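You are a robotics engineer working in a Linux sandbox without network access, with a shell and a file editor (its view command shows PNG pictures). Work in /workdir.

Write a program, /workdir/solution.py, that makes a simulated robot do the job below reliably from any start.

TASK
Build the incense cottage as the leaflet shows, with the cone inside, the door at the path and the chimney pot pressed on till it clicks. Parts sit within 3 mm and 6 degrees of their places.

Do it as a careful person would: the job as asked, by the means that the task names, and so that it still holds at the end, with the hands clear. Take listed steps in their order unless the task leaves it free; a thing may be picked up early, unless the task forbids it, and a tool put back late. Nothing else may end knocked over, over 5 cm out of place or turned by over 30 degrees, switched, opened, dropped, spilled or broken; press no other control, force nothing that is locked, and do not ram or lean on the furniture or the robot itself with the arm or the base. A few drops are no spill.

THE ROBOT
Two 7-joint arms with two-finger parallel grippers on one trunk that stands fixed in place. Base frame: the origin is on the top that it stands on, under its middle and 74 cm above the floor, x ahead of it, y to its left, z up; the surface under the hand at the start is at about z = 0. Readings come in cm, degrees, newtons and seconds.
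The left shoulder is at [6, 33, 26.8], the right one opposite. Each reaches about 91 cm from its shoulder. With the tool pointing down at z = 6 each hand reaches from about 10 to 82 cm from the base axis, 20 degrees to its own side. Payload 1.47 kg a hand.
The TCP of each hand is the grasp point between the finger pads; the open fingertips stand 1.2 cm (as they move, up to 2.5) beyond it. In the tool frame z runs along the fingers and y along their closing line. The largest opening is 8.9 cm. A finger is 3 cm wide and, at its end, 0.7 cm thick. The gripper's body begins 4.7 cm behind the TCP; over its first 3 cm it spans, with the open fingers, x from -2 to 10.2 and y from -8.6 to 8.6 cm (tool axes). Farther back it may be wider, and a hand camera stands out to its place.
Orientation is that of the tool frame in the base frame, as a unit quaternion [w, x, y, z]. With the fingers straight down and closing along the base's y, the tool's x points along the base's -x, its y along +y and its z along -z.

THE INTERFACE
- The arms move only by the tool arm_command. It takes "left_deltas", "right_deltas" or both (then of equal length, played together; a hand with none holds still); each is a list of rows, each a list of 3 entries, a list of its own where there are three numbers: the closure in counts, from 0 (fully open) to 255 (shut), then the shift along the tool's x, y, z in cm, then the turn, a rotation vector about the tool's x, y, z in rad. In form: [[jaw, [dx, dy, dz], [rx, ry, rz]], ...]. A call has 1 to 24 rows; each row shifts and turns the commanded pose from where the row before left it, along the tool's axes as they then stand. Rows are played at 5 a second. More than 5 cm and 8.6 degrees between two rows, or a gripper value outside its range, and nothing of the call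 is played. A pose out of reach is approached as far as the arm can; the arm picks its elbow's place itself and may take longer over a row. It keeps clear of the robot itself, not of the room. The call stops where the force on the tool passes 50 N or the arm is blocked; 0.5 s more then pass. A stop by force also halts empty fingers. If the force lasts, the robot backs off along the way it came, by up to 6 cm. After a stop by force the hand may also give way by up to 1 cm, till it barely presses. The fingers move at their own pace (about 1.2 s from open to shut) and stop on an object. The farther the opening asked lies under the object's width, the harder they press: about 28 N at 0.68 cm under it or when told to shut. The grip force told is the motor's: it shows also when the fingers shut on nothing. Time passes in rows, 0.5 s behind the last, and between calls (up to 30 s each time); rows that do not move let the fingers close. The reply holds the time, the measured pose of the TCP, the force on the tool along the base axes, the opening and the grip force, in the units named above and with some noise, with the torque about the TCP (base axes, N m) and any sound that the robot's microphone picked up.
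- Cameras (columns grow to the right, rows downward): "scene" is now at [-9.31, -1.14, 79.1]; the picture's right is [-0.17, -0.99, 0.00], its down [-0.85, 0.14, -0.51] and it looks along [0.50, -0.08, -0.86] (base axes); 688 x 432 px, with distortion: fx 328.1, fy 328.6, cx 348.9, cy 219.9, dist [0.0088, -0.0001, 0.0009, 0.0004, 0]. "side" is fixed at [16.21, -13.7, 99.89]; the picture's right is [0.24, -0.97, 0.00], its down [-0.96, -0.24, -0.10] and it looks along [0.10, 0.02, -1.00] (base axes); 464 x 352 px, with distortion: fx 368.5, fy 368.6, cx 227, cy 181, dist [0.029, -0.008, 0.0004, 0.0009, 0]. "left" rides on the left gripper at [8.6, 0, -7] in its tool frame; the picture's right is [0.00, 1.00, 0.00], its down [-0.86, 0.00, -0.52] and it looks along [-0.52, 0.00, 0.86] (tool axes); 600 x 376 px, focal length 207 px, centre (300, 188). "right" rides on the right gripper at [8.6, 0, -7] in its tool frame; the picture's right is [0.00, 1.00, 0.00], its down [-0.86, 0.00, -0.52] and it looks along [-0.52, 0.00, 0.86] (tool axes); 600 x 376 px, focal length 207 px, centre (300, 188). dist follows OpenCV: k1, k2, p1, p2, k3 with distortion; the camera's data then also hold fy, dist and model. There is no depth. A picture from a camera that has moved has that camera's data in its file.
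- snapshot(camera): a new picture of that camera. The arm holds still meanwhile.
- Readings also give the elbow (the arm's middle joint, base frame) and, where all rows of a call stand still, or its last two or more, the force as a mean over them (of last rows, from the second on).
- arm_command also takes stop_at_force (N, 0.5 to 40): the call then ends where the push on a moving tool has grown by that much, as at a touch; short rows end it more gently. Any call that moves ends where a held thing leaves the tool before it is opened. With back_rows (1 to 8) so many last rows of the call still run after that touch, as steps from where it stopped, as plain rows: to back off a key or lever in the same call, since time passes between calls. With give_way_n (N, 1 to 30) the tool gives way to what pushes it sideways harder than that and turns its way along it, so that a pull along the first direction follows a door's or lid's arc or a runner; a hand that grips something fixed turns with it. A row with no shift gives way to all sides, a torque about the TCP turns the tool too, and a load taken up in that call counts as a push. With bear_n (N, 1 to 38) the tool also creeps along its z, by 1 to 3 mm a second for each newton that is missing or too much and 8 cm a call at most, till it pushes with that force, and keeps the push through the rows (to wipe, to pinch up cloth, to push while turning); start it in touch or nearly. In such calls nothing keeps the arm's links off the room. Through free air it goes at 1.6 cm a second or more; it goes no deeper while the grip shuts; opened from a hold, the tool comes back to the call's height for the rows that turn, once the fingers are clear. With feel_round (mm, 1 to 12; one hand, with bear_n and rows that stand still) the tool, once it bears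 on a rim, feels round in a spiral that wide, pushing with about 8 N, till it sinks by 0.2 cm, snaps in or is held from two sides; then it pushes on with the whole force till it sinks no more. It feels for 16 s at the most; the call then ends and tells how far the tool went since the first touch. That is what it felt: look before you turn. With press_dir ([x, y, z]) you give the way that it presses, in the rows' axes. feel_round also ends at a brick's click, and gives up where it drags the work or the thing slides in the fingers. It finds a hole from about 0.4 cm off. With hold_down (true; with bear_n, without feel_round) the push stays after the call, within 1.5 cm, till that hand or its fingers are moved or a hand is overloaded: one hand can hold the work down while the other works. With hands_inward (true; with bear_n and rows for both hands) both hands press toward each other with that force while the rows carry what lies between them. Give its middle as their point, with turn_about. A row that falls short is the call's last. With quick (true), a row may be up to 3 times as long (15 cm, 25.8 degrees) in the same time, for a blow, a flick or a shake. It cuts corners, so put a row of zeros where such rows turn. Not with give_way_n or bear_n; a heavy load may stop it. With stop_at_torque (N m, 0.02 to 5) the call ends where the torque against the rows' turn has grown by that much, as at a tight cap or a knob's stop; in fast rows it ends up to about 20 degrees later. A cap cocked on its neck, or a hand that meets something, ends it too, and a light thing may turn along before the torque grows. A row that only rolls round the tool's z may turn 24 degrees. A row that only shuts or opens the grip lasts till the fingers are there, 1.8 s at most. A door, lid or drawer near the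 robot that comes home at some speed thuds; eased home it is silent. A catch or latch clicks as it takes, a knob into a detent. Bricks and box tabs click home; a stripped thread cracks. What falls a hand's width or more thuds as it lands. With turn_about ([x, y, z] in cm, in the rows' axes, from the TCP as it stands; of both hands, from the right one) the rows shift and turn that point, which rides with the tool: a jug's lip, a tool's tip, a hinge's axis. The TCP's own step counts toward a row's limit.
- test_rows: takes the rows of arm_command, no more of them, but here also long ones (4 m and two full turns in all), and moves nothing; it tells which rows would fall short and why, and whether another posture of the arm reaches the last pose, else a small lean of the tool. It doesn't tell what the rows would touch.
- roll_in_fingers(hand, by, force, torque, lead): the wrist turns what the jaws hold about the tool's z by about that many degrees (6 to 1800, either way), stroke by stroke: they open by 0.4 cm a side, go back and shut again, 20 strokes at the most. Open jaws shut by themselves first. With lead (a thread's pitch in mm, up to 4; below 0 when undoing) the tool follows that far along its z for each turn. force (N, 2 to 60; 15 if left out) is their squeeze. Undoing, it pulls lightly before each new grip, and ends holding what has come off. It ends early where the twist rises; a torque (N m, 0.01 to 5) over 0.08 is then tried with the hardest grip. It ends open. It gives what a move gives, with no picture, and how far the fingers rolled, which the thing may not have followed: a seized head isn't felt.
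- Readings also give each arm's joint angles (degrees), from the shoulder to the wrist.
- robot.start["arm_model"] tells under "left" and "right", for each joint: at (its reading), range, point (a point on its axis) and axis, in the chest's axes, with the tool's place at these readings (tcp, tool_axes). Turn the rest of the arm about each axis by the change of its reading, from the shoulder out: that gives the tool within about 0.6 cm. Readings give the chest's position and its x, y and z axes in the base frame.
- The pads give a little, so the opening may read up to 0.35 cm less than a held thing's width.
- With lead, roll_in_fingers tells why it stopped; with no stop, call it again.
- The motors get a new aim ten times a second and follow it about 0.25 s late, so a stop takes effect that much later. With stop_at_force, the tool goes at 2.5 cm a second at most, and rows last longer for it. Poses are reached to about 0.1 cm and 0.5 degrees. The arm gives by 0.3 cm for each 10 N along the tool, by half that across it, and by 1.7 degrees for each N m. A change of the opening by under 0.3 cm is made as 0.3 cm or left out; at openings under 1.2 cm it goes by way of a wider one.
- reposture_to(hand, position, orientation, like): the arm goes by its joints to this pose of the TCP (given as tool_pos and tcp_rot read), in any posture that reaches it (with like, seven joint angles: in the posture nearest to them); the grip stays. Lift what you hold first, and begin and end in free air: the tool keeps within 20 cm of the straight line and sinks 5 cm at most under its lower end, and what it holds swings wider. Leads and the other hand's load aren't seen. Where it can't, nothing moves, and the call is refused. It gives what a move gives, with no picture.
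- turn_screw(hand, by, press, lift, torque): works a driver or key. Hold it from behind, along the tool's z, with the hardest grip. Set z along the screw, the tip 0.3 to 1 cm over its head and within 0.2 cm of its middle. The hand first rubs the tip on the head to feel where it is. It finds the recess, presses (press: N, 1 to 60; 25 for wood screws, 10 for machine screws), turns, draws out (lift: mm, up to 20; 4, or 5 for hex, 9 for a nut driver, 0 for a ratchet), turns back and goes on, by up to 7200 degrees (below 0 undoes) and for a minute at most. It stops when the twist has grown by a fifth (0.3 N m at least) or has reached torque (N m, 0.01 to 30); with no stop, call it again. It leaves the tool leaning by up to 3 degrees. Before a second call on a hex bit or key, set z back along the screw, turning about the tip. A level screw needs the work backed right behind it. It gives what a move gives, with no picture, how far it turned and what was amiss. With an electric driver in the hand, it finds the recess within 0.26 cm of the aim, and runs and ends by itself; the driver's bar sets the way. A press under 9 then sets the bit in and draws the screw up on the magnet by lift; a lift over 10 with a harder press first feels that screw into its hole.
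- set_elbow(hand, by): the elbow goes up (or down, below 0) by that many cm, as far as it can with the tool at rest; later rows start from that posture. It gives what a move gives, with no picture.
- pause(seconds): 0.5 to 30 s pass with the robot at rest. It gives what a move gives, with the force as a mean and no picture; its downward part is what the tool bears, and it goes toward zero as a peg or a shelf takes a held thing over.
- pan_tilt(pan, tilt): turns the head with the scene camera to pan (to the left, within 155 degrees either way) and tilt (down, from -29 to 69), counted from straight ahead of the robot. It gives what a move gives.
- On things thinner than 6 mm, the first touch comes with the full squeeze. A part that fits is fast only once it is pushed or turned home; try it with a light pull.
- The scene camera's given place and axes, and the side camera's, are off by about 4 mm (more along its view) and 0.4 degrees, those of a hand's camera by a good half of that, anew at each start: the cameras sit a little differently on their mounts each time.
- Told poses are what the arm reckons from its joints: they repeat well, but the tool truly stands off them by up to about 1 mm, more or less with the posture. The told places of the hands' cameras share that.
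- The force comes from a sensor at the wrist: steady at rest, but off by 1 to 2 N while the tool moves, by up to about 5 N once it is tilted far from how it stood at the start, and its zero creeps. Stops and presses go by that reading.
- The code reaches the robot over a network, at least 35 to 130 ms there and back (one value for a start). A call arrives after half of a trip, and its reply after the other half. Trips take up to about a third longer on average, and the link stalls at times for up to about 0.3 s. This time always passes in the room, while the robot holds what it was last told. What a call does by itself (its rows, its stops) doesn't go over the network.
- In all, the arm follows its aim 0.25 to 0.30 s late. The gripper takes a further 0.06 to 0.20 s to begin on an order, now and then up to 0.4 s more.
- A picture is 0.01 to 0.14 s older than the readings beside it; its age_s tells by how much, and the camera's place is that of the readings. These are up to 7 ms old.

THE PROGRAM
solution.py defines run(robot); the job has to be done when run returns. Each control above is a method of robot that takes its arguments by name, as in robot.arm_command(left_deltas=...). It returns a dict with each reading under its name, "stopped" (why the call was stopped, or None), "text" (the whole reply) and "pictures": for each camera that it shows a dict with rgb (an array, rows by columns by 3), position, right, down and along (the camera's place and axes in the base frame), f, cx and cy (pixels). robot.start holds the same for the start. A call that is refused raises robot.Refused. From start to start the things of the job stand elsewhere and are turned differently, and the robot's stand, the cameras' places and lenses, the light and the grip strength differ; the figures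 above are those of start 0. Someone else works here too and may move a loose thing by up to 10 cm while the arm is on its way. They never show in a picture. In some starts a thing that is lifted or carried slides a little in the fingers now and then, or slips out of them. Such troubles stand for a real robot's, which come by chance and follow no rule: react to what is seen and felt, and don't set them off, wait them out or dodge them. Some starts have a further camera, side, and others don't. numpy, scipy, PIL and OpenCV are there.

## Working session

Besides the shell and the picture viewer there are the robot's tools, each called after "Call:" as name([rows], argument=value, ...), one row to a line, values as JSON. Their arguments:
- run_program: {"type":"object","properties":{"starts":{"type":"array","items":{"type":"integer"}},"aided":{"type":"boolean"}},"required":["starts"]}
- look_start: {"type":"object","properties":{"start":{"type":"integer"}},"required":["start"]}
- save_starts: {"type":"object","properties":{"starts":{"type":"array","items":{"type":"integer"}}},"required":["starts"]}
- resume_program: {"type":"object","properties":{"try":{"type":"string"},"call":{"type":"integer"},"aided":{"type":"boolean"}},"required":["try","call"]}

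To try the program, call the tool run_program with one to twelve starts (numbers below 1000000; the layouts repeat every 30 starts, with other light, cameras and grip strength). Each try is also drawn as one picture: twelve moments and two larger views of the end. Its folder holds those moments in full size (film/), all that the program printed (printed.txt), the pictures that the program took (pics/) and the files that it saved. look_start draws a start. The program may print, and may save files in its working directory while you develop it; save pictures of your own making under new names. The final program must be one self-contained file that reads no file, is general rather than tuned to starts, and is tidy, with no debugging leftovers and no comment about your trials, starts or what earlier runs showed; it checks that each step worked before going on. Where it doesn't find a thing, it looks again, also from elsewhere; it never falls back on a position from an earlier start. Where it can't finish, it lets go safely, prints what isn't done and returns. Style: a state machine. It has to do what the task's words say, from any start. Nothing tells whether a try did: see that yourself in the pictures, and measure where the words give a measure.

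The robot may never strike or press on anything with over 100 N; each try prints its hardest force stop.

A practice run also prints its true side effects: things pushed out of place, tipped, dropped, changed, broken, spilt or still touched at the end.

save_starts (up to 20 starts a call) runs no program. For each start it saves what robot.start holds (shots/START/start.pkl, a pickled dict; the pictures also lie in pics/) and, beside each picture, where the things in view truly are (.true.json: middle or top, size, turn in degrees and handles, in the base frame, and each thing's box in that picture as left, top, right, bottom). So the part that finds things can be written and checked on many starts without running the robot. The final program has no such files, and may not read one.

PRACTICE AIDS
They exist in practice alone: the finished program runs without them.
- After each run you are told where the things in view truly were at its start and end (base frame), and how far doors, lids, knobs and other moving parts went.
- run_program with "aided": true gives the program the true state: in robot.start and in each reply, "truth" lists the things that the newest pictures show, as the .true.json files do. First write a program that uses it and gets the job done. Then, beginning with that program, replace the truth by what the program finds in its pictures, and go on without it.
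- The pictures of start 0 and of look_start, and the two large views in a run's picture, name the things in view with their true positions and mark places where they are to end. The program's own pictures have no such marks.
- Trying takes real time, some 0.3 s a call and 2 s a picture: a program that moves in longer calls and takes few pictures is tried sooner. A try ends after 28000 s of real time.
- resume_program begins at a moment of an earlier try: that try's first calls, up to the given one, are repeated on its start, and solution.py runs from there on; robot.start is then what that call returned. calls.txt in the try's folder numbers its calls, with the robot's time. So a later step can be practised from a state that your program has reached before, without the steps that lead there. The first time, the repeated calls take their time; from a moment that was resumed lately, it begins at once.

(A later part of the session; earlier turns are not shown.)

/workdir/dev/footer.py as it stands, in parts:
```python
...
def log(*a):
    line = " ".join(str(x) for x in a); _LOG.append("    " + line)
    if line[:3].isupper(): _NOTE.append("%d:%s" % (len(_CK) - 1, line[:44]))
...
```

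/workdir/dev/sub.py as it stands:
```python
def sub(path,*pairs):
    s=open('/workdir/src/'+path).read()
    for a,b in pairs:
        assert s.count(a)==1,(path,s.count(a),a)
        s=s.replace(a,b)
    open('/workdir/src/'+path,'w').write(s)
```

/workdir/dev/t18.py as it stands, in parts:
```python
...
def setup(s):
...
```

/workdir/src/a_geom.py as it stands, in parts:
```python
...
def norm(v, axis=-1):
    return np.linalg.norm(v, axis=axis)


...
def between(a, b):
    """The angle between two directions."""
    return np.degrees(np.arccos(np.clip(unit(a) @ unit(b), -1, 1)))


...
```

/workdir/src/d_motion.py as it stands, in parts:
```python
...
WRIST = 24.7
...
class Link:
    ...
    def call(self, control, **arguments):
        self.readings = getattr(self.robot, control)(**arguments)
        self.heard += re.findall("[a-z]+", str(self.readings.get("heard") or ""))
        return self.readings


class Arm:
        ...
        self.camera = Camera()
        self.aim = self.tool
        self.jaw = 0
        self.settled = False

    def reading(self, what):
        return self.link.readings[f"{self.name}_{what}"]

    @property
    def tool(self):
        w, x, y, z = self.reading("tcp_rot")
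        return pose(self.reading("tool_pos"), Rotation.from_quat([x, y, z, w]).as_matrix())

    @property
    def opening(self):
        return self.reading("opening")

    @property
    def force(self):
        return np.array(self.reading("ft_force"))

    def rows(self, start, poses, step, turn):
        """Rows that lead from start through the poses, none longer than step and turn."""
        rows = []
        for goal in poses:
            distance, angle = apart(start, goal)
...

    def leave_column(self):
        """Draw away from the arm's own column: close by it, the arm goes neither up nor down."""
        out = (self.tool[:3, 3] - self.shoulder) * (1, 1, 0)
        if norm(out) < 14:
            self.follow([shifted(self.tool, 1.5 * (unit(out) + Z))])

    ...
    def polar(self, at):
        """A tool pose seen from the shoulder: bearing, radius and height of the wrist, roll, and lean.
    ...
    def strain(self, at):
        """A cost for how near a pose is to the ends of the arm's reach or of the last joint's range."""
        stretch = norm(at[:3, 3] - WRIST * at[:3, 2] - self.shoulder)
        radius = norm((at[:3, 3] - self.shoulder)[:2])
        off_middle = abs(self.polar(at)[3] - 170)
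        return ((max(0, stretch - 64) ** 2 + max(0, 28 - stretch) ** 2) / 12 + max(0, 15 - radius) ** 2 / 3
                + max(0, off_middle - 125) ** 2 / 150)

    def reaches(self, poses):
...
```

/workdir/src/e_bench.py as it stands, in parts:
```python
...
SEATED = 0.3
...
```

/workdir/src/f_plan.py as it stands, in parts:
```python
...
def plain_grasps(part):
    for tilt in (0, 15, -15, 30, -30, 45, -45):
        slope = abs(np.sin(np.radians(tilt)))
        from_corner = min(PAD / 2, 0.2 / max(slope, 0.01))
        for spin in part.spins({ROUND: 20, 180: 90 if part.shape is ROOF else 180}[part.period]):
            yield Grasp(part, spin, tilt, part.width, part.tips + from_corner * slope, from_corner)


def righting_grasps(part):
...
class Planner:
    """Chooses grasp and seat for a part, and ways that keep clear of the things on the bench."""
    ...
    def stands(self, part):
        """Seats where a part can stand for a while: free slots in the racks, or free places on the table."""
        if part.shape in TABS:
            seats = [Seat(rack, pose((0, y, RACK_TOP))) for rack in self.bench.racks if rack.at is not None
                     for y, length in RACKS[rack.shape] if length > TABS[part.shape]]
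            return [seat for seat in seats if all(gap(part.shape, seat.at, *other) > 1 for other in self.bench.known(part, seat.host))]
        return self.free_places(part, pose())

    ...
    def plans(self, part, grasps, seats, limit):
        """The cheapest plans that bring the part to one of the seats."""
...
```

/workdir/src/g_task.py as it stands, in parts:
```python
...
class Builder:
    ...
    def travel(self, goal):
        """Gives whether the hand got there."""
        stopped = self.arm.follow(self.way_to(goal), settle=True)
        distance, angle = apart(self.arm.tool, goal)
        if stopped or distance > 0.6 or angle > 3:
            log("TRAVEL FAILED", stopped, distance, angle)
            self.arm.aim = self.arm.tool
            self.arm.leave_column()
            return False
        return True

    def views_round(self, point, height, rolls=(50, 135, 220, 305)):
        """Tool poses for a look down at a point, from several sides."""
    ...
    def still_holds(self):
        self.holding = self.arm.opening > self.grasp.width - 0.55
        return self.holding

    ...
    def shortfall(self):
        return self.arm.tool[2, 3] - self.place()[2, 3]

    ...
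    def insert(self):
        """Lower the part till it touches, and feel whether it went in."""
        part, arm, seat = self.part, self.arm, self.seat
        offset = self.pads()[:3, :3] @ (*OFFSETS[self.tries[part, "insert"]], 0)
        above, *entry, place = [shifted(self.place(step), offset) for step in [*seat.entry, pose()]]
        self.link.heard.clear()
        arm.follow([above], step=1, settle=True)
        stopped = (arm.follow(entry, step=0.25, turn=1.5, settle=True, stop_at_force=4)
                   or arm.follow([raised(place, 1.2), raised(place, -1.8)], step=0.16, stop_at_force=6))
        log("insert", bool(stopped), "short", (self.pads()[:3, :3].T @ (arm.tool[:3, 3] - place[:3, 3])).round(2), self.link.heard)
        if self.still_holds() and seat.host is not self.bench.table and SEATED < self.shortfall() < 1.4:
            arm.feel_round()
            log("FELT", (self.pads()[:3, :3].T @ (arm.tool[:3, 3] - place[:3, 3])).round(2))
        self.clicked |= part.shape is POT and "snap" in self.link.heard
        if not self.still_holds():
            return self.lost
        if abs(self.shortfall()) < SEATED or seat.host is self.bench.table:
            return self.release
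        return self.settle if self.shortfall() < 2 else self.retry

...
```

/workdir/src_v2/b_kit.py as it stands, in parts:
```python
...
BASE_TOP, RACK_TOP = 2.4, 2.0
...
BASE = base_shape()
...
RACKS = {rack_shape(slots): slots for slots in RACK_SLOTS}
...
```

```bash
cd /workdir && cat src/f_plan.py dev/footer.py dev/resume.py dev/x_feel.py dev/chk.py
```

```text
# ------------------------------------------------------------------ planning

PAD = 3.0

# Where a lying part can be gripped: across what width, at what height of it, and its half thickness there.
EDGE_HOLDS = {WINDOW_WALL: [(8.4, 4.3, 0.45)], DOOR_WALL: [(8.4, 4.3, 0.45)], END_WALL: [(8.0, 4.3, 0.45)],
              TALL_FIR: [(3.6, 2.95, 0.45), (2.55, 5.9, 0.45)], SHORT_FIR: [(2.8, 1.95, 0.45), (2.0, 3.9, 0.45)],
              CUP: [(2.76, 0, 1.3)], CONE: [(1.3, 0, 0.55)], POT: [(2.35, 0, 1.1)], ROOF: [(2.6, 6.2, 1.0)]}


class Grasp:
    """A way to hold a part: the tool's pose in the part's frame, and the opening with which it comes and goes.

    The tool is tilted about its closing line; the pads' front edges cross the part's axis at a height, and that
    far from their lower corner. A righting grasp takes a lying part with the pads' other corner, to stand it up.
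    """

    def __init__(self, part, spin, tilt, width, height, from_corner, righting=False):
        self.width, self.righting = width, righting
        self.opening = min(FULL_OPENING, width + (1.6 if part.period == ROUND else 2.0))
        axes = spin[:3, :3] @ DOWN @ rot(Y, tilt)
        tip = np.array([-np.sign(axes[2, 0]) * (PAD / 2 - from_corner), 0, tip_reach(width)])
        self.tool = pose(height * Z - axes @ tip, axes)


def plain_grasps(part):
    for tilt in (0, 15, -15, 30, -30, 45, -45):
        slope = abs(np.sin(np.radians(tilt)))
        from_corner = min(PAD / 2, 0.2 / max(slope, 0.01))
        for spin in part.spins({ROUND: 20, 180: 90 if part.shape is ROOF else 180}[part.period]):
            yield Grasp(part, spin, tilt, part.width, part.tips + from_corner * slope, from_corner)


def righting_grasps(part):
    if part.period == ROUND and abs(part.at[2, 2]) > 0.95:
        level = range(0, 180, 20)
    elif part.period == ROUND:
        level = [yaw_of(pose(turn=np.outer(part.at[2, :3], X)))]
    else:
        level = [90] if part.shape in TABS else [0, 90]
    for (width, height, half), angle in itertools.product(EDGE_HOLDS[part.shape], (22, 30, 37, 45, 53, 60, 68)):
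        sin, cos = np.sin(np.radians(angle)), np.cos(np.radians(angle))
        beyond = min(PAD / 2, (half - 0.12) / cos)
        for yaw, half_turn, sign in itertools.product(level, (0, 180), (1, -1)):
            yield Grasp(part, flat(0, 0, 0, yaw + half_turn), sign * angle, width,
                        max(height, PAD * sin + 0.15) - beyond * sin, PAD - beyond, True)


Plan = collections.namedtuple("Plan", "cost grasp seat spin")


class Planner:
    """Chooses grasp and seat for a part, and ways that keep clear of the things on the bench."""

    def __init__(self, bench, arm):
        self.bench, self.arm = bench, arm
        self.failed = []

    def crowding(self, tool, grasp, part, at):
        """A cost for how near the hand comes to other things; it may come close to those that the part touches."""
        shape, cost = hand(grasp.opening), 0
        if carry(tool, hand(grasp.width).corners)[:, 2].min() < -0.05 or gap(hand(grasp.opening, False), tool, *KEEP_OUT) < 0.3:
            return np.inf
        for other, other_at in self.bench.obstacles(part) + ROBOT:
            room = gap(shape, tool, other, other_at)
            if room < ROOMY:
                touched = gap(part.shape, at, other, other_at) < 0.15
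                if room < (0.03 if touched else 0.25):
                    return np.inf
                cost += 0 if touched and other in (BASE, CUP, ROOF, *RACKS) else 2 * (ROOMY - room) ** 2
        return cost + sum(max(0, -gap(shape, tool, *zone)) for zone in self.bench.unknown())

    def way(self, start, goal, opening, load=None, from_here=True):
        """Poses from start to goal: up, across at the least height that is clear, and down.

        A load is a part and the tool's pose in its frame.
        """
        moving = [(hand(opening), pose())] + ([(load[0].shape, inverse(load[1]))] if load else [])
        obstacles = self.bench.obstacles(*(load[:1] if load else ())) + self.bench.unknown() + [(TABLE, pose())]
        lowest = max(start[2, 3], goal[2, 3])
        for z in np.arange(lowest, max(lowest, 36) + 1, 1.5):
            across = [at_height(start, z)] + self.arm.arc(at_height(start, z), at_height(goal, z), from_here)
            if all(gap(shape, tool @ in_tool, *obstacle) > 1.2
                   for tool in across for shape, in_tool in moving for obstacle in obstacles):
                break
        return across + [goal]

    def lifted_clear(self, tool, opening):
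        """The tool's pose, raised till the hand is well clear of all things."""
        while any(gap(hand(opening), tool, *obstacle) < ROOMY for obstacle in self.bench.obstacles()):
            tool = shifted(tool, 1.5 * Z)
        return tool

    def stands(self, part):
        """Seats where a part can stand for a while: free slots in the racks, or free places on the table."""
        if part.shape in TABS:
            seats = [Seat(rack, pose((0, y, RACK_TOP))) for rack in self.bench.racks if rack.at is not None
                     for y, length in RACKS[rack.shape] if length > TABS[part.shape]]
            return [seat for seat in seats if all(gap(part.shape, seat.at, *other) > 1 for other in self.bench.known(part, seat.host))]
        return self.free_places(part, pose())

    def free_places(self, part, rest):
        """Seats on the table in this rest, well away from other things, the nearest first."""
        seats = [Seat(self.bench.table, shifted(rest, (x, y, 0))) for x in range(14, 50, 3) for y in range(-42, 16, 3)]
        others = self.bench.obstacles(part) + self.bench.unknown() + ROBOT
        seats = [seat for seat in seats if all(shape.depth(carry(inverse(at), seat.at[:3, 3] + Z)) > part.shape.radius + 2.5
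                                               for shape, at in others)]
        return sorted(seats, key=lambda seat: norm(seat.at[:3, 3] - part.at[:3, 3]))

    def best_end(self, part, grasp, seats):
        """The cheapest way to set the part down with this grasp, or None."""
        def spins(seat):
            if seat.host is not self.bench.table:
                return part.spins(20 if part.period == ROUND else None)
            return [inverse(seat.local) @ pose(seat.local[:3, 3], rot(Z, yaw) @ seat.local[:3, :3]) for yaw in range(0, 360, 30)]

        ends = sorted((Plan(self.arm.strain(seat.at @ spin @ grasp.tool), grasp, seat, spin)
                       for seat in seats for spin in spins(seat)), key=first)
        best = None
        for end in ends:
            if best and (best.cost < end.cost + 0.5 or end.cost > 2):
                break
            at = end.seat.at @ end.spin
            cost = end.cost + self.crowding(at @ grasp.tool, grasp, part, at)
            if cost < (best.cost if best else np.inf):
                best = end._replace(cost=cost)
        return best

    def pick_cost(self, grasp, tool):
        """A cost for the arm's strain, the tool's lean, and likeness to grasps that have failed."""
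        misses = [apart(tool, other) for other in self.failed]
        return (self.arm.strain(tool) + (between(tool[:3, 2], -Z) / (25 if grasp.righting else 12)) ** 2
                + 10 * sum(distance < 2 and angle < 25 for distance, angle in misses))

    def plans(self, part, grasps, seats, limit):
        """The cheapest plans that bring the part to one of the seats."""
        picks = [(self.pick_cost(grasp, tool), grasp, tool)
                 for grasp in grasps for tool in [part.at @ grasp.tool] if tool[2, 2] < -0.25]
        plans = []
        for cost, grasp, tool in sorted(picks, key=first):
            if cost > (plans[9].cost if len(plans) >= 10 else limit):
                break
            cost += self.crowding(tool, grasp, part, part.at)
            end = cost < np.inf and self.best_end(part, grasp, seats)
            if end:
                plans = sorted(plans + [end._replace(cost=cost + end.cost)], key=first)
        return plans[:10]

    def choices(self, part):
        """Plans for a part: straight to its seat, or else to a place where it stands and can be gripped anew."""
        yield from self.plans(part, plain_grasps(part), [part.seat], 35)
        yield from self.plans(part, [*plain_grasps(part), *righting_grasps(part)], self.stands(part)[:12], 60)


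# ---- development only
import pickle as _pickle, time as _time, traceback as _tb, base64 as _b64
_REC, _CK, _B, _LOG, _NOTE = [], [], [None], [], []
_EL = {}
def log(*a):
    line = " ".join(str(x) for x in a); _LOG.append("    " + line)
    if line[:3].isupper(): _NOTE.append("%d:%s" % (len(_CK) - 1, line[:44]))
def _show(at): return '(%.2f %.2f %.2f yaw %.1f tilt %.1f)'%(*at[:3,3],yaw_of(at),between(at[:3,2],Z))
class _Robot:
    def __init__(s, robot): s.r, s.n, s.start, s.Refused = robot, 0, robot.start, robot.Refused
    def __getattr__(s, name):
        def call(**a):
            s.n += 1
            r = s.last = getattr(s.r, name)(**a)
            for h in ("left", "right"):
                if h + "_elbow" in r and r[h + "_elbow"][2] < _EL.get(h, 99): _EL[h] = r[h + "_elbow"][2]
            if r.get("right_elbow", [0, 0, 99])[2] < 35 and _EL.get("ck") != len(_CK): _EL["ck"] = len(_CK); log("ELBOW", r["right_elbow"][2], r["right_tool_pos"])
            if r.get("heard"): log("heard", r["heard"]); _NOTE.append(str(r["heard"]))
            st = r.get("stopped")
            if st and "as much as" not in st and "it sank" not in st: log("STOP", st.split("):")[-1][:90])
            return r
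        return call
_look = Arm.look
def _look2(self):
    p = _look(self); b = _B[0]; r = self.link.robot.last; data = dict(r["pictures"][self.name]); data["rgb"] = np.asarray(data["rgb"], np.uint8)
    _REC.append(dict(data=data, tool=self.tool, opening=self.opening, arm=self.name, state=b.state_name, part=b.part and b.part.name, ck=len(_CK) - 1,
                     correction=self.camera.correction.copy(), grey=self.camera.grey.copy(), calibrated=self.camera.calibrated, truth=r.get("truth"),
                     in_hand=b.in_hand, things=[(t.name, None if t.at is None else t.at.copy(), getattr(t, "placed", None)) for t in b.bench.things]))
    key = b.part and {"outer end wall": "end wall", "inner end wall": "end wall", "roof": "cottage roof"}.get(b.part.name, b.part.name)
    tr = sorted([t for t in (r.get("truth") or []) if t["name"] == key], key=lambda t: norm(np.array(t["centre"]) - self.tool[:3, 3]))
    log("picture", len(_REC) - 1, *[(t["centre"], t["yaw"], t["tilt"], "in tool", carry(inverse(self.tool), t["centre"]).round(2).tolist()) for t in tr[:1]])
    return p
Arm.look = _look2
def _save(b):
    T = b.bench.things + [b.bench.table]
    return dict(call=b.link.robot.n, state=b.state_name, things=[(None if t.at is None else t.at.tolist(), getattr(t, "placed", None)) for t in b.bench.things], foot=b.bench.leaflet_foot and float(b.bench.leaflet_foot),
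                arms=[(a.aim.tolist(), a.jaw, a.camera.correction.tolist(), a.camera.grey.tolist(), a.camera.calibrated) for a in (b.arm, b.idle_arm)], clicked=b.clicked,
                part=b.part and T.index(b.part), grasp=b.grasp and {k: np.asarray(v).tolist() for k, v in b.grasp.__dict__.items()},
                seat=b.seat and (b.part is not None and b.seat is b.part.seat, T.index(b.seat.host), b.seat.local.tolist()),
                spin=None if b.spin is None else b.spin.tolist(), in_hand=None if b.in_hand is None else b.in_hand.tolist(), gripped=None if b.gripped is None else b.gripped.tolist(), holding=bool(b.holding))
def _restore(b, c):
    A = lambda v: None if v is None else np.array(v); T = b.bench.things + [b.bench.table]
    for t, (at, placed) in zip(T, c["things"]):
        t.at = A(at)
        if placed is not None: t.placed = placed
    b.bench.leaflet_foot = c["foot"]
    for a, (aim, a.jaw, co, gr, a.camera.calibrated) in zip((b.arm, b.idle_arm), c["arms"]): a.aim, a.camera.correction, a.camera.grey = A(aim), A(co), A(gr)
    b.clicked = c.get("clicked", False); b.part = c["part"] and T[c["part"]]; b.spin, b.in_hand, b.holding = A(c["spin"]), A(c["in_hand"]), c["holding"]; b.gripped = A(c["gripped"])
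    if c["grasp"]: b.grasp = Grasp.__new__(Grasp); b.grasp.__dict__.update(c["grasp"], tool=A(c["grasp"]["tool"]))
    if c["seat"]: b.seat = b.part.seat if c["seat"][0] else Seat(T[c["seat"][1]], A(c["seat"][2]))
    b.link.robot.n = c["call"]
    return getattr(b, c["state"])
RESUME, HOOK = None, None
def run(robot):
    robot = _Robot(robot)
    if RESUME: robot.start = robot.pause(seconds=0.5)
    b = _B[0] = Builder(robot); t0 = _time.time()
    state = _restore(b, RESUME) if RESUME else b.make_room
    robot.n += bool(RESUME)
    trace = []
    try:
        while state:
            b.state_name = getattr(state, "__name__", None) or state.func.__name__
            _CK.append(_save(b))
            _LOG.append("#%d %.0fs/%.0f/%.0f %s %s %s" % (len(_CK) - 1, b.link.readings["time_s"], _time.time() - t0, _time.process_time(), b.state_name, b.part and b.part.name, b.arm.name))
            if b.state_name in ("survey", "settle", "retry", "examine", "change_hands", "lost") and b.part: _NOTE.append("%d:%s %s" % (len(_CK) - 1, b.state_name, b.part.name[:9]))
            state = HOOK(b, state) if HOOK else state()
            if b.state_name == "survey":
                for t in b.bench.things:
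                    if not getattr(t, "placed", False): log("   ", t.name, None if t.at is None else _show(t.at))
    except Exception:
        print("CRASH", _tb.format_exc()[-900:])
    finally:
        print("; ".join(_NOTE)[:900], "| cpu %.0f real %.0f" % (_time.process_time(), _time.time() - t0))
        open("log.txt", "w").write("\n".join(_LOG) + "\n")
        _pickle.dump(_REC, open("rec.pkl", "wb")); _pickle.dump(_CK, open("ck.pkl", "wb"))
# usage: resume.py run checkpoint [extra.py]
import sys,glob,pickle,subprocess
run=glob.glob('/workdir/runs/%s*'%sys.argv[1])[0]; c=pickle.load(open(run+'/ck.pkl','rb'))[int(sys.argv[2])]
subprocess.run(['/workdir/build.sh']+sys.argv[3:])
open('/workdir/solution.py','a').write('\nRESUME = %r\n'%c)
print(run.split('/')[-1],'call',c['call'],c['state'])

def HOOK(b, state):
    arm, part, link, R = b.arm, b.part, b.link, b.link.robot
    P = b.pads()[:3, :3]; out = []
    def tr(names):
        r = R.snapshot(camera="right")
        return " ".join("%s t%d" % (t["centre"], t["tilt"]) for t in r["truth"] if t["name"] in names)
    name = {"outer end wall": "end wall", "inner end wall": "end wall", "roof": "cottage roof"}.get(part.name, part.name)
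    for off in OFFS:
        above, *entry, place = [shifted(b.place(step), P @ (*off, 0)) for step in [*b.seat.entry, pose()]]
        arm.follow([at_height(arm.aim, above[2, 3]), above], step=1, settle=True)
        st = arm.follow(entry, step=0.25, turn=1.5, stop_at_force=4) or arm.follow([raised(place, -1.8)], step=0.16, stop_at_force=FORCE)
        short = arm.tool[2, 3] - place[2, 3]
        line = "%s short %.2f %s" % (off, short, tr([name]))
        if 0.3 < short < 1.3:
            t1 = link.readings["time_s"]
            r = arm.play([[arm.jaw, STILL, STILL]] * 2, bear_n=8, feel_round=4, press_dir=(arm.tool[:3, :3].T @ -Z).tolist())
            arm.aim = arm.tool
            line += " | feel %.0fs %s %s %s" % (r["time_s"] - t1, (P.T @ (arm.tool[:3, 3] - b.place()[:3, 3])).round(2), str(r["stopped"])[30:50], tr([name, "cottage base"] + ALSO))
        print(line)
    return None
FORCE, ALSO, OFFS = 5, [], [(0, 0), (0.2, 0), (-0.2, 0), (0, 0.2), (0, -0.2), (0.25, 0.25), (-0.3, 0.1)]
# chk.py run-prefix : errors of the end state, from the last truth of each thing
import sys,pickle,glob,numpy as np
SEATS={'burner cup':[(-3.2,1.4,2.6,None)],'incense cone':[(-3.2,1.4,4.7,None)],'two-window wall':[(-3.2,4.95,5.28,0)],'door wall':[(-3.2,-2.15,5.28,0)],'end wall':[(-7.95,1.4,5.28,90),(1.55,1.4,5.28,90)],'cottage roof':[(-3.2,1.4,12.0,0)],'chimney pot':[(-3.2,1.4,15.9,None)],'short fir':[(7.6,-2.5,4.9,0)],'tall fir':[(6.8,4.0,6.4,0)]}
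for run in sorted(glob.glob('/workdir/runs/%s*/rec.pkl'%sys.argv[1])):
    R=pickle.load(open(run,'rb')); last={}
    for d in R:
        names=[t['name'] for t in d['truth'] or []]
        for n in set(names):
            ts=[t for t in d['truth'] if t['name']==n]
            if n!='end wall' or len(ts)==2: last[n]=ts
    b=last['cottage base'][0]; a=np.radians(b['yaw']); Rz=np.array([[np.cos(a),-np.sin(a)],[np.sin(a),np.cos(a)]]); out=[]; worst=0
    for n,ss in SEATS.items():
        for t in last.get(n,[]):
            e=min(np.linalg.norm(np.array(t['centre'])-(*(b['centre'][:2]+Rz@s[:2]),s[2])) for s in ss); worst=max(worst,e)
            ya=0 if ss[0][3] is None else abs((t['yaw']-b['yaw']-ss[0][3]+90)%180-90)
            if e>0.22 or t['tilt']>2 or ya>3: out.append('%s %.2f tilt %d yaw %d'%(n,e,t['tilt'],ya))
    print(run.split('/')[-2],'worst %.2f'%worst,'pot',last['chimney pot'][0]['centre'][2],out)
```

```bash
cd /workdir && cat src/c_vision.py
```

```text
# -------------------------------------------------------------------- seeing

# Each colour is a choice of ranges: hue, saturation, and brightness relative to the base's grey.
COLOURS = {
    "pale": [((-999, 999), (-1, 0.17), (0.42, 9))],
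    None: [((-999, 999), (-9, 9), (-9, 9))],
    "gold": [((27, 58), (0.56, 2), (0.15, 9))],
    "purple": [((250, 315), (0.2, 0.8), (0.15, 9))],
    "green": [((85, 146), (0.15, 0.6), (0.15, 9))],
    "red": [((2, 17), (0.36, 0.8), (0.22, 9))],
    "orange": [((-5, 26), (0.63, 2), (-1, 9)), ((12, 28), (0.44, 2), (1.0, 9))],
}


class Camera:
    """What has been learnt of a hand camera: how it sits on its mount, and how it sees the base's grey."""

    def __init__(self):
        self.correction = np.zeros(6)
        self.grey = np.array([152.0, 150.0, 143.0])
        self.calibrated = False


class Picture:
    """A hand camera's picture, with the pose and opening of the hand that took it."""

    def __init__(self, data, camera, tool, opening):
        self.camera, self.tool, self.opening = camera, tool, opening
        self.rgb = cv2.GaussianBlur(np.asarray(data["rgb"], np.float32), (0, 0), 0.6)
        u, _, vt = np.linalg.svd(np.column_stack([data["right"], data["down"], data["along"]]))
        self.told = pose(data["position"], u @ vt)
        self.focal = np.array([data["f"], data.get("fy", data["f"])])
        self.centre = np.array([data["cx"], data["cy"]]) - 0.5
        self.size = np.array(self.rgb.shape[1::-1])
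        self.refresh()

    def refresh(self):
        """Take over the camera's present calibration."""
        self.eye = self.told @ twist(self.camera.correction)
        self.maps = {}
        self.covered = np.zeros(self.rgb.shape[:2], np.uint8)
        self.cover(hand(self.opening, False), self.tool, 3 if self.camera.calibrated else 15)

    def cover(self, shape, at, margin):
        """Leave out the pixels of a thing that rides with the camera."""
        self.covered |= cv2.dilate(self.silhouette(shape, at), np.ones((margin, margin)))

    def pixels(self, in_camera):
        return in_camera[..., :2] / np.maximum(in_camera[..., 2:], 0.2) * self.focal + self.centre

    def project(self, points):
        return self.pixels(carry(inverse(self.eye), points))

    def silhouette(self, shape, at):
        mask = np.zeros(self.rgb.shape[:2], np.uint8)
        for solid in shape.solids:
            corners = carry(inverse(self.eye) @ at, solid.corners)
            ahead, behind = corners[corners[:, 2] > 1], corners[corners[:, 2] <= 1]
            cuts = [a + (b - a) * (a[2] - 1) / (a[2] - b[2]) for a in ahead for b in behind]
            if len(ahead):
                outline = np.int32(np.round(8 * self.pixels(np.array([*ahead, *cuts]))))
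                cv2.fillConvexPoly(mask, cv2.convexHull(outline), 1, shift=3)
        return mask

    def at(self, image, pixels):
        index = np.clip(np.rint(pixels), 0, self.size - 1).astype(np.int32)
        return image[index[..., 1], index[..., 0]]

    def shows(self, pixels):
        """Whether these pixels lie in the picture and are not covered by the hand."""
        return ((pixels > 2) & (pixels < self.size - 3)).all(axis=-1) & (self.at(self.covered, pixels) == 0)

    def sees(self, points, others):
        """Whether these points are in view, and not behind one of the other things."""
        seen = self.shows(self.project(points))
        for other, other_at in others:
            seen[seen] = ~other.hides(other_at, self.eye[:3, 3], points[seen])
        return seen

    def colour(self, name):
        """For each pixel, how well it has this colour: 0 to 1."""
        if name not in self.maps:
            hsv = cv2.cvtColor(np.float32(self.rgb / self.camera.grey / 2), cv2.COLOR_RGB2HSV)
            values = (hsv[..., 0] + 30) % 360 - 30, hsv[..., 1], 2 * hsv[..., 2]
            self.maps[name] = np.max([
                np.min([np.clip(0.5 + np.minimum(v - low, high - v) / soft, 0, 1)
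                        for v, (low, high), soft in zip(values, ranges, (4, 0.1, 0.15))], axis=0)
                for ranges in COLOURS[name]], axis=0).astype(np.float32)
        return self.maps[name]

    def outline(self, shape, at, others=()):
        """The shape's edge points that can be seen: their indices, pixels, and normals in the picture.

        A normal points out of the shape where the edge is part of its silhouette, which is also told.
        """
        eye, turn = self.eye[:3, 3], at[:3, :3]
        points = carry(at, shape.point)
        view = (eye - points) @ turn
        front1, front2 = (shape.n1 * view).sum(axis=1) > 0, (shape.n2 * view).sum(axis=1) > 0
        rim = front1 != front2
        steep = (shape.n1 * unit(view)).sum(axis=1) > 0.25
        wanted = rim | (front1 & shape.is_sharp & (steep | ~shape.is_mark))
        index = np.flatnonzero(wanted & (points[:, 2] > -0.3))
        index = index[self.sees(points[index], [(shape, at), *others])]
        pixels = self.project(points[index])
        normals = unit(self.project(points[index] + 0.01 * shape.along[index] @ turn.T) - pixels)[:, ::-1] * (1, -1)
        outward = self.project(points[index] + 0.01 * (shape.n1 + shape.n2)[index] @ turn.T) - pixels
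        normals *= np.where((normals * outward).sum(axis=1) < 0, -1, 1)[:, None]
        return index, pixels, normals, rim[index]

    def edges(self, pixels, normals, rim, colour, reach):
        """Seek an edge along each normal; gives its offset in pixels and its strength."""
        if not len(pixels):
            return np.zeros(0), np.zeros(0)
        steps = np.arange(-reach - 1, reach + 1.01, 0.5)
        line = pixels[:, None] + steps[:, None] * normals[:, None]
        aside = (normals[:, ::-1] * (1, -1))[:, None]

        def across(image):
            return sum(cv2.remap(image, np.float32(line + k * aside), None, cv2.INTER_CUBIC,
                                 borderMode=cv2.BORDER_REPLICATE) for k in (-1, 0, 1)) / 3

        rgb, own = across(self.rgb), across(self.colour(colour))
        rise = norm(rgb[:, 2:] - rgb[:, :-2])
        rise = np.hypot(rise, 25 * rim[:, None] * np.maximum(own[:, :-2] - own[:, 2:], 0))
        before, here, after = rise[:, :-2], rise[:, 1:-1], rise[:, 2:]
        peaks = np.where((here > before) & (here >= after) & self.shows(line[:, 2:-2]), here, 0)
        best = (np.sqrt(peaks) * np.exp(-0.5 * (steps[2:-2] / reach) ** 2)).argmax(axis=1)
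        a, b, c, strength = (v[np.arange(len(best)), best] for v in (before, here, after, peaks))
        return steps[2:-2][best] + np.clip(0.25 * (a - c) / np.minimum(a - 2 * b + c, -1e-6), -0.3, 0.3), strength


EDGE_STRENGTH = 5.0


def votes(normals):
    """Weights for edge points, 1 on average, such that the edges of each direction count alike."""
    weights = 1 / (3 + ((normals @ normals.T) ** 8).sum(axis=1))
    return weights * len(weights) / max(weights.sum(), 1e-9)


def adjust(scene, sigma, reaches):
    """Find the numbers for which models' edges lie best on the pictures' edges.

    scene(numbers) lists (picture, its eye, shape, its pose, the things that may hide it).
    The numbers are expected near zero, within sigma. Gives them and their covariance.
    """
    sigma = np.asarray(sigma, float)
    numbers, prior = np.zeros(len(sigma)), np.diag(sigma ** -2)
    weight_sum = prior
    for reach in reaches:
        matches = []
        for picture, eye, shape, at, others in scene(numbers):
            picture.eye = eye
            index, pixels, normals, rim = picture.outline(shape, at, others)
            offset, strength = picture.edges(pixels, normals, rim, shape.colour, reach)
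            good = strength > EDGE_STRENGTH
            matches.append((shape.point[index[good]], (pixels + offset[:, None] * normals)[good], normals[good],
                            (votes(normals) * np.minimum(strength / 15, 1))[good]))

        def misses(trial):
            return np.concatenate([((picture.pixels(carry(inverse(eye) @ at, points)) - found) * normals).sum(axis=1)
                                   for (picture, eye, _, at, _), (points, found, normals, _)
                                   in zip(scene(trial), matches)])

        miss, trust = misses(numbers), np.concatenate([m[3] for m in matches])
        slope = np.column_stack([(misses(numbers + step) - miss) / 1e-4 for step in 1e-4 * np.eye(len(sigma))])
        step = np.zeros(len(sigma))
        for scale in reach * np.array([2, 1, 0.7, 0.5, 0.4, 0.4]):
            weighted = slope.T * trust / (1 + ((miss + slope @ step) / scale) ** 2) ** 2
            weight_sum = weighted @ slope + prior
            step = -np.linalg.solve(weight_sum, weighted @ miss + prior @ numbers)
        numbers = numbers + step
    return numbers, np.linalg.inv(weight_sum)


def nudged(at, frame, numbers):
    """A pose shifted along and turned about the axes of a frame."""
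    return frame @ twist(numbers) @ inverse(frame) @ at


# How far a pose may be off: shifts in cm, then turns in rad.
STANDING = (1.0, 1.0, 0.004, 1e-4, 1e-4, 0.2)
UPRIGHT = (1.0, 1.0, 0.1, 1e-4, 1e-4, 0.2)
ANYHOW = (1.0, 1.0, 1.0, 0.3, 0.3, 0.3)
IN_SEAT = (0.04, 0.04, 0.04, 0.005, 0.005, 0.01)


def fit(pictures, shape, at, others=(), sigma=STANDING, frame=None):
    """The pose near the given one that fits the pictures best. sigma is told in a frame, or at the shape's middle."""
    frame = pose(carry(at, shape.middle)) if frame is None else frame

    def scene(numbers):
        moved = nudged(at, frame, numbers)
        return [(picture, picture.eye, shape, moved, others) for picture in pictures]

    return nudged(at, frame, adjust(scene, sigma, (7, 4.5, 2.5, 1.5, 1.5))[0])


def evidence(pictures, shape, at, others=()):
    """How well the pictures bear out a pose, 0 to 1: edges where it has them, and its colour (or glare) within.

    Gives None where they show too little of that place to tell.
    """
    on_edge, weights, coloured, in_view = [], [], [], 0
    points = carry(at, shape.middle + 0.9 * (thin_out(shape.skin, 200) - shape.middle))
    for picture in pictures:
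        index, pixels, normals, rim = picture.outline(shape, at, others)
        offset, strength = picture.edges(pixels, normals, rim, shape.colour, 2.0)
        on_edge.append((np.abs(offset) < 1.0) & (strength > EDGE_STRENGTH))
        weights.append(votes(normals) * np.where(rim | shape.is_mark[index] | on_edge[-1], 1, 0.3))
        seen = picture.sees(points, others)
        pixels = picture.project(points[seen])
        glare = picture.at(picture.rgb, pixels).max(axis=1, initial=0) > 240
        coloured.append(np.maximum(picture.at(picture.colour(shape.colour), pixels), glare))
        in_view = max(in_view, seen.mean())
    on_edge, coloured = np.concatenate(on_edge), np.concatenate(coloured)
    if len(on_edge) < (15 if in_view > 0.25 else 60) or not len(coloured):
        return None
    return float(np.average(on_edge, weights=np.concatenate(weights)) * min(1.0, coloured.mean() / 0.7))


def calibrate(camera, pictures, base, others):
    """Find how the camera sits on its mount from pictures of the base; gives the base's pose."""
    def placed(numbers):
        return nudged(base, pose(base[:3, 3]), [*numbers[6:8], -base[2, 3], 0, 0, numbers[8]])

    def scene(numbers):
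        correction = twist(camera.correction + numbers[:6])
        return [(picture, picture.told @ correction, BASE, placed(numbers), others) for picture in pictures]

    numbers, _ = adjust(scene, [0.3] * 3 + [0.005] * 3 + [1, 1, 0.1], (9, 6, 4, 2.5, 1.5, 1.5))
    base = placed(numbers)
    camera.correction = camera.correction + numbers[:6]
    camera.calibrated = True
    plain = carry(base, [(x, y, BASE_TOP) for x in np.arange(3, 9.5, 0.5) for y in (-6, -5, -4, -1, 0, 1, 2, 6)])
    greys = []
    for picture in pictures:
        picture.refresh()
        pixels = picture.project(plain)
        greys.append(picture.at(picture.rgb, pixels[picture.shows(pixels)]))
    if sum(map(len, greys)):
        camera.grey = np.median(np.vstack(greys), axis=0)
    return base


def face_match(pictures, at, others):
    """For each kind of wall, how well its openings match where the face of a wall at this pose is not plain."""
    x, z = (v.ravel() for v in np.meshgrid(np.arange(-3.6, 3.7, 0.15), np.arange(1.5, 6.1, 0.15)))
    holes = np.array([np.any([(x > x0) & (x < x1) & (z > z0) & (z < z1) for x0, x1, z0, z1 in openings], axis=0)
                      for openings in OPENINGS.values()])
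    basis = np.column_stack([x ** 0, x, z, x * x, x * z, z * z])
    total, area_sum = np.zeros(len(holes)), 300.0
    for picture in pictures:
        side = np.sign(carry(inverse(at), picture.eye[:3, 3])[1])
        points = carry(at, np.column_stack([x, np.full_like(x, side * THICK / 2), z]))
        seen = picture.sees(points, others)
        if seen.mean() > 0.7:
            pixels = picture.project(points)
            rgb, plain = picture.at(picture.rgb, pixels), seen & ~holes.any(axis=0)
            stray = np.sqrt(norm(rgb - basis @ np.linalg.lstsq(basis[plain], rgb[plain], rcond=None)[0]))
            area = cv2.contourArea(cv2.convexHull(np.float32(pixels[seen])))
            total += area * np.nan_to_num(np.corrcoef(stray[seen], holes[:, seen])[0, 1:])
            area_sum += area
    return dict(zip(OPENINGS, total / area_sum))


class Search:
    """Seeks a shape by its colour. Pixels that show one of the things in alike tell nothing."""

    def __init__(self, pictures, shape, alike):
        self.pictures, self.shape = pictures, shape
        self.gap = float(np.clip(shape.radius * 0.07, 0.25, 0.7))
        self.inner = shape.middle + 0.85 * (thin_out(shape.skin, 40) - shape.middle)
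        self.border = thin_out(np.flatnonzero(~shape.is_mark), 120)
        self.telling = [1 - np.max([picture.covered] + [picture.silhouette(*other) for other in alike], axis=0)
                        for picture in pictures]
        for mask in self.telling:
            mask[[0, -1]] = mask[:, [0, -1]] = 0
        self.maps = [picture.colour(shape.colour) * mask for picture, mask in zip(pictures, self.telling)]

    def mean(self, images, points_and_weights):
        """The images' mean over sets of points (for each picture its own), and how many points tell."""
        total, count = 0, 0
        for picture, image, mask, (points, weights) in zip(self.pictures, images, self.telling, points_and_weights):
            pixels = picture.project(points)
            seen = picture.at(mask, pixels) * weights
            total, count = total + (picture.at(image, pixels) * seen).sum(axis=-1), count + seen.sum(axis=-1)
        return total / np.maximum(count, 1), count

    def score(self, poses, gap):
        """Poses score by the shape's colour on its faces and just within its outline, and the want of it outside."""
        shape, scores = self.shape, np.zeros(len(poses))
        points = self.inner @ poses[:, :3, :3].transpose(0, 2, 1) + poses[:, None, :3, 3]
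        inside, count = self.mean(self.maps, itertools.repeat((points, 1.0)))
        keep = (inside > 0.45) & (count > 0.7 * len(self.inner))
        points, n1, n2, along = (v[self.border] @ poses[keep, :3, :3].transpose(0, 2, 1)
                                 for v in (shape.point, shape.n1, shape.n2, shape.along))
        points += poses[keep, None, :3, 3]
        within, beyond = [], []
        for picture in self.pictures:
            view = picture.eye[:3, 3] - points
            out = unit(np.cross(along, view))
            out *= gap * np.sign((out * (n1 + n2)).sum(axis=-1, keepdims=True))
            rim = 1.0 * (((n1 * view).sum(axis=-1) > 0) != ((n2 * view).sum(axis=-1) > 0))
            within.append((points - 0.6 * out, rim))
            beyond.append((points + out, rim))
        scores[keep] = (inside[keep] + self.mean(self.maps, within)[0]) / 2 - 0.8 * self.mean(self.maps, beyond)[0]
        return scores * count / (count + 0.3 * len(self.inner))

    def climb(self, at, sigma):
        """Better a pose by random trials, in ever smaller steps."""
        random = np.random.default_rng(0)
        for share in (0.6, 0.5, 0.4, 0.3, 0.2, 0.15):
            steps = random.normal(size=(int(25 * sum(s > 0.15 for s in sigma)), 6)) * sigma * share
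            steps[0] = 0
            trials = np.array([nudged(at, pose(carry(at, self.shape.middle)), step) for step in steps])
            scores = self.score(trials, self.gap * (0.3 + 1.5 * share))
            at = trials[scores.argmax()]
        return scores.max(), at

    def poses(self, rests, area, sigma, count):
        """Likely poses, the best first: within sigma of one of the rests (poses at x = y = 0), within an area."""
        (x0, x1), (y0, y1) = area
        step, middle = 1.6 * self.gap, self.shape.middle
        grid = np.array([(x, y, 0) for x in np.arange(x0, x1, step) for y in np.arange(y0, y1, step)])
        grown = [cv2.dilate(image, np.ones((7, 7))) for image in self.maps]
        found, likely = [], {}
        for rest in rests:
            x, y, z = carry(rest, middle)
            if round(z * 2) not in likely:
                likely[round(z * 2)] = grid[self.mean(grown, itertools.repeat((grid[:, None] + z * Z, 1.0)))[0] > 0.55]
            trials = np.repeat(rest[None], len(likely[round(z * 2)]), axis=0)
            trials[:, :3, 3] += likely[round(z * 2)] - (x, y, 0)
            scores = self.score(trials, 1.3 * self.gap)
            found += [(scores[k], trials[k]) for k in np.argsort(-scores)[:30] if scores[k] > 0.25]
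        best = []
        for _, at in sorted(found, key=lambda entry: -entry[0]):
            if len(best) < count and all(norm(carry(at, middle) - carry(other, middle)) > 0.3 * self.shape.radius + 0.6
                                         or apart(at, other)[1] > 40 for other in best):
                best.append(at)
        return [at for _, at in sorted((self.climb(at, sigma) for at in best), key=lambda entry: -entry[0])]
```

```bash
cd /workdir && cat > /tmp/e1.py <<'EOF'
exec(open('/workdir/dev/sub.py').read())
sub('g_task.py',
("""        if self.still_holds() and seat.host is not self.bench.table and SEATED < self.shortfall() < 1.4:
""","""        if self.still_holds() and seat.firm and SEATED < self.shortfall() < 1.4:
"""),
("""            self.arm.leave_column()
            return False
        return True
""","""            self.arm.leave_column()
            return False
        self.arm.keep_elbow_up()
        return True
"""))
sub('e_bench.py',
("""    @property
    def at(self):
        return self.host.at @ self.local

""","""    @property
    def at(self):
        return self.host.at @ self.local

    @property
    def firm(self):
        \"\"\"Whether it is a hole in the base or in a rack, whose rim bears being rubbed on.\"\"\"
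        return self.host.shape in (BASE, *RACKS) and self.local[2, 3] <= BASE_TOP

"""))
sub('d_motion.py',
("""        return ((max(0, stretch - 64) ** 2 + max(0, 28 - stretch) ** 2) / 12 + max(0, 15 - radius) ** 2 / 3
                + max(0, off_middle - 125) ** 2 / 150)
""","""        return ((max(0, stretch - 64) ** 2 + max(0, 26 - stretch) ** 2) / 12 + 2 * max(0, 20.5 - stretch) ** 2
                + max(0, 15 - radius) ** 2 / 3 + max(0, off_middle - 125) ** 2 / 150)
"""),
("""    def leave_column(self):
""","""    def keep_elbow_up(self):
        if self.reading("elbow")[2] < 40:
            try:
                self.link.call("set_elbow", hand=self.name, by=20)
                log("SET elbow", self.reading("elbow"))
            except self.link.robot.Refused:
                pass

    def leave_column(self):
"""))
EOF
python3 /tmp/e1.py && ./build.sh && cat dev/t18.py | head -40 && time python3 dev/t18.py "range(30)" 10 2>&1 | tail -50
```

```text
# offline planning on true layouts
exec(open('/workdir/dev/lib.py').read())
class L: pass
def setup(s):
    st=pickle.load(open(f'/workdir/shots/{s}/start.pkl','rb')); l=L(); l.readings=st
    arm=Arm(l,'right'); b=Bench(); th={}
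    for f in glob.glob(f'/workdir/shots/{s}/pics/*.true.json'):
        for t in json.load(open(f))['things']: th[(t['name'],tuple(t['centre']))]=t
    for n,sh,at in true_things(dict(truth=[dict(t,tilt=0) for t in th.values()])):
        for t in b.things:
            if t.shape is sh and t.at is None: t.at=at; break
    ww=b.parts[2]; sf=b.parts[8]
    if ww.at is not None: b.racks[0].at=shifted(ww.at,-2*Z)
    if sf.at is not None: b.racks[1].at=sf.at@pose([0,5.2,-2])
    b.leaflet_foot=[t['centre'][0]-6.5 for t in th.values() if t['name']=='cottage leaflet'][:1]; b.leaflet_foot=b.leaflet_foot[0] if b.leaflet_foot else None
    return arm,b
if __name__=='__main__':
  for s in eval(sys.argv[1]):
    arm,b=setup(s); P=Planner(b,arm); out=[]
    for part in b.parts[:int(sys.argv[2])]:
        if part.at is None or b.base.at is None or part.seat.host.at is None: continue
        p=next(P.choices(part),None)
        if p is None: out.append(part.name+' NONE')
        elif p.cost>8 or p.seat is not part.seat:
            t=part.at@p.grasp.tool; out.append('%s %.0f/%.0f°%s'%(part.name,p.cost,between(t[:3,2],-Z),'' if p.seat is part.seat else ' via '+p.seat.host.name))
        part.placed=True; b.move(part,part.seat.at)
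    print(s,'; '.join(out))
0 two-window wall 9/0°
1 two-window wall 9/0°
2 two-window wall 9/0°
3 two-window wall 9/0°
4 two-window wall 9/0°
5 two-window wall 9/15°
6 two-window wall 9/0°
7 burner cup 10/30°; two-window wall 9/0°
8 two-window wall 9/0°
9 incense cone 12/30°; two-window wall 9/0°; short fir 10/30°
10 burner cup 11/30°; two-window wall 9/0°
11 two-window wall 9/0°; short fir 9/30°
12 two-window wall 9/0°; short fir 10/30°
13 two-window wall 9/0°
14 two-window wall 9/0°
15 two-window wall 9/0°
16 burner cup 16/22° via table; two-window wall 9/0°
17 two-window wall 9/15°
18 two-window wall 9/0°
19 burner cup 15/30°; two-window wall 9/0°
20 burner cup 17/30°; two-window wall 9/0°
21 two-window wall 9/0°
22 two-window wall 9/0°
23 two-window wall 9/0°; short fir 9/30°
24 two-window wall 9/15°
25 two-window wall 9/0°
26 two-window wall 9/0°
27 incense cone 8/30°; two-window wall 9/0°; short fir 12/30°
28 two-window wall 9/0°
29 two-window wall 9/15°
real	0m53.383s
user	0m51.722s
sys	0m0.167s
```

```bash
cd /workdir && cat > dev/t19.py <<'EOF'
exec(open('/workdir/dev/t18.py').read().split("if __name__")[0])
for s in (16,19,20,7,10):
    arm,b=setup(s); P=Planner(b,arm); part=b.parts[0]
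    print(s,'cup',part.at[:3,3].round(1),'r',norm((part.at[:3,3]-arm.shoulder)[:2]).round(1))
    for name,pl in (('direct',P.plans(part,plain_grasps(part),[part.seat],200)),('via',P.plans(part,[*plain_grasps(part),*righting_grasps(part)],P.stands(part)[:12],60))):
        for p in pl[:3]:
            t=part.at@p.grasp.tool
            print('   ',name,round(p.cost,1),'tilt',round(between(t[:3,2],-Z)),'stretch',norm(t[:3,3]-WRIST*t[:3,2]-arm.shoulder).round(1),'roll',arm.polar(t)[3].round(),p.grasp.righting,p.seat.at[:3,3].round(1))
EOF
python3 dev/t19.py; grep -n "option\|ELBOW" runs/023*16*/log.txt | head -20; ls runs | tail -20
```

```text
16 cup [ 11.9 -26.1   0. ] r 9.1
    via 16.1 tilt 22 stretch 19.4 roll 184.0 True [ 14. -12.   0.]
    via 16.3 tilt 30 stretch 22.8 roll 175.0 True [35.  0.  0.]
    via 16.5 tilt 22 stretch 19.4 roll 175.0 True [ 14. -12.   0.]
19 cup [ 12.6 -25.3   0. ] r 10.1
    direct 14.7 tilt 30 stretch 22.8 roll 180.0 False [35.1 -8.1  1.5]
    direct 24.1 tilt 45 stretch 29.0 roll 180.0 False [35.1 -8.1  1.5]
    direct 29.4 tilt 45 stretch 28.6 roll 7.0 False [35.1 -8.1  1.5]
    via 8.2 tilt 30 stretch 24.0 roll 180.0 True [ 14. -21.   0.]
    via 8.6 tilt 22 stretch 20.6 roll 180.0 True [ 17. -21.   0.]
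    via 9.3 tilt 22 stretch 20.2 roll 170.0 True [ 17. -21.   0.]
20 cup [  8.3 -42.7   0. ] r 10.0
    direct 16.6 tilt 30 stretch 22.6 roll 178.0 False [ 33.1 -22.8   1.5]
    direct 22.2 tilt 45 stretch 28.6 roll 185.0 False [ 33.1 -22.8   1.5]
    direct 23.6 tilt 45 stretch 28.8 roll 178.0 False [ 33.1 -22.8   1.5]
    via 8.1 tilt 37 stretch 25.5 roll 193.0 True [ 17. -24.   0.]
    via 8.5 tilt 30 stretch 23.6 roll 187.0 True [ 17. -24.   0.]
    via 9.0 tilt 30 stretch 23.8 roll 178.0 True [ 14. -21.   0.]
7 cup [ 18.1 -29.4   0. ] r 12.6
    direct 9.7 tilt 30 stretch 24.0 roll 198.0 False [37.4 -8.8  1.5]
    direct 10.0 tilt 30 stretch 23.5 roll 158.0 False [37.4 -8.8  1.5]
    direct 10.7 tilt 30 stretch 25.0 roll 188.0 False [37.4 -8.8  1.5]
    via 2.8 tilt 22 stretch 22.8 roll 189.0 True [ 23. -27.   0.]
    via 3.3 tilt 22 stretch 21.9 roll 200.0 True [ 23. -27.   0.]
    via 4.2 tilt 22 stretch 21.4 roll 156.0 True [ 23. -27.   0.]
10 cup [ 17.5 -34.9   0. ] r 11.7
    direct 10.7 tilt 30 stretch 22.4 roll 158.0 False [ 32.5 -19.7   1.5]
    direct 11.3 tilt 30 stretch 24.3 roll 177.0 False [ 32.5 -19.7   1.5]
    direct 11.6 tilt 30 stretch 23.7 roll 168.0 False [ 32.5 -19.7   1.5]
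    via 4.9 tilt 22 stretch 21.9 roll 188.0 True [ 23. -39.   0.]
    via 5.2 tilt 37 stretch 26.2 roll 161.0 True [ 17. -27.   0.]
    via 5.5 tilt 22 stretch 21.1 roll 198.0 True [ 20. -39.   0.]
48:    option 15.7 table righting tilts 22 22 rolls 177.0 139.0 True
89:    option 23.7 table righting tilts 45 45 rolls 4.0 245.0 True
110:    option 0.0 base  tilts 0 0 rolls 165.0 230.0 True
133:    option 5.6 burner cup  tilts 15 15 rolls 183.0 258.0 True
157:    option 8.7 base  tilts 15 15 rolls 197.0 46.0 True
180:    option 1.2 base  tilts 0 0 rolls 281.0 134.0 True
206:    option 1.0 base  tilts 0 0 rolls 103.0 148.0 True
232:    option 3.3 base  tilts 0 0 rolls 186.0 45.0 True
255:    option 0.0 base  tilts 0 0 rolls 47.0 230.0 True
278:    option 0.0 roof  tilts 0 0 rolls 213.0 90.0 True
309:    option 7.6 base  tilts 0 0 rolls 287.0 66.0 True
335:    option 0.0 base  tilts 0 0 rolls 203.0 70.0 True
020_start20
020_start4
020_start9
021_start9
022_start16
023_start16
023_start19
023_start27
023_start3
023_start6
023_start9
024_start6
025_start6
026_start3
027_start10
027_start12
027_start2
027_start6
027_start7
027_start8
```

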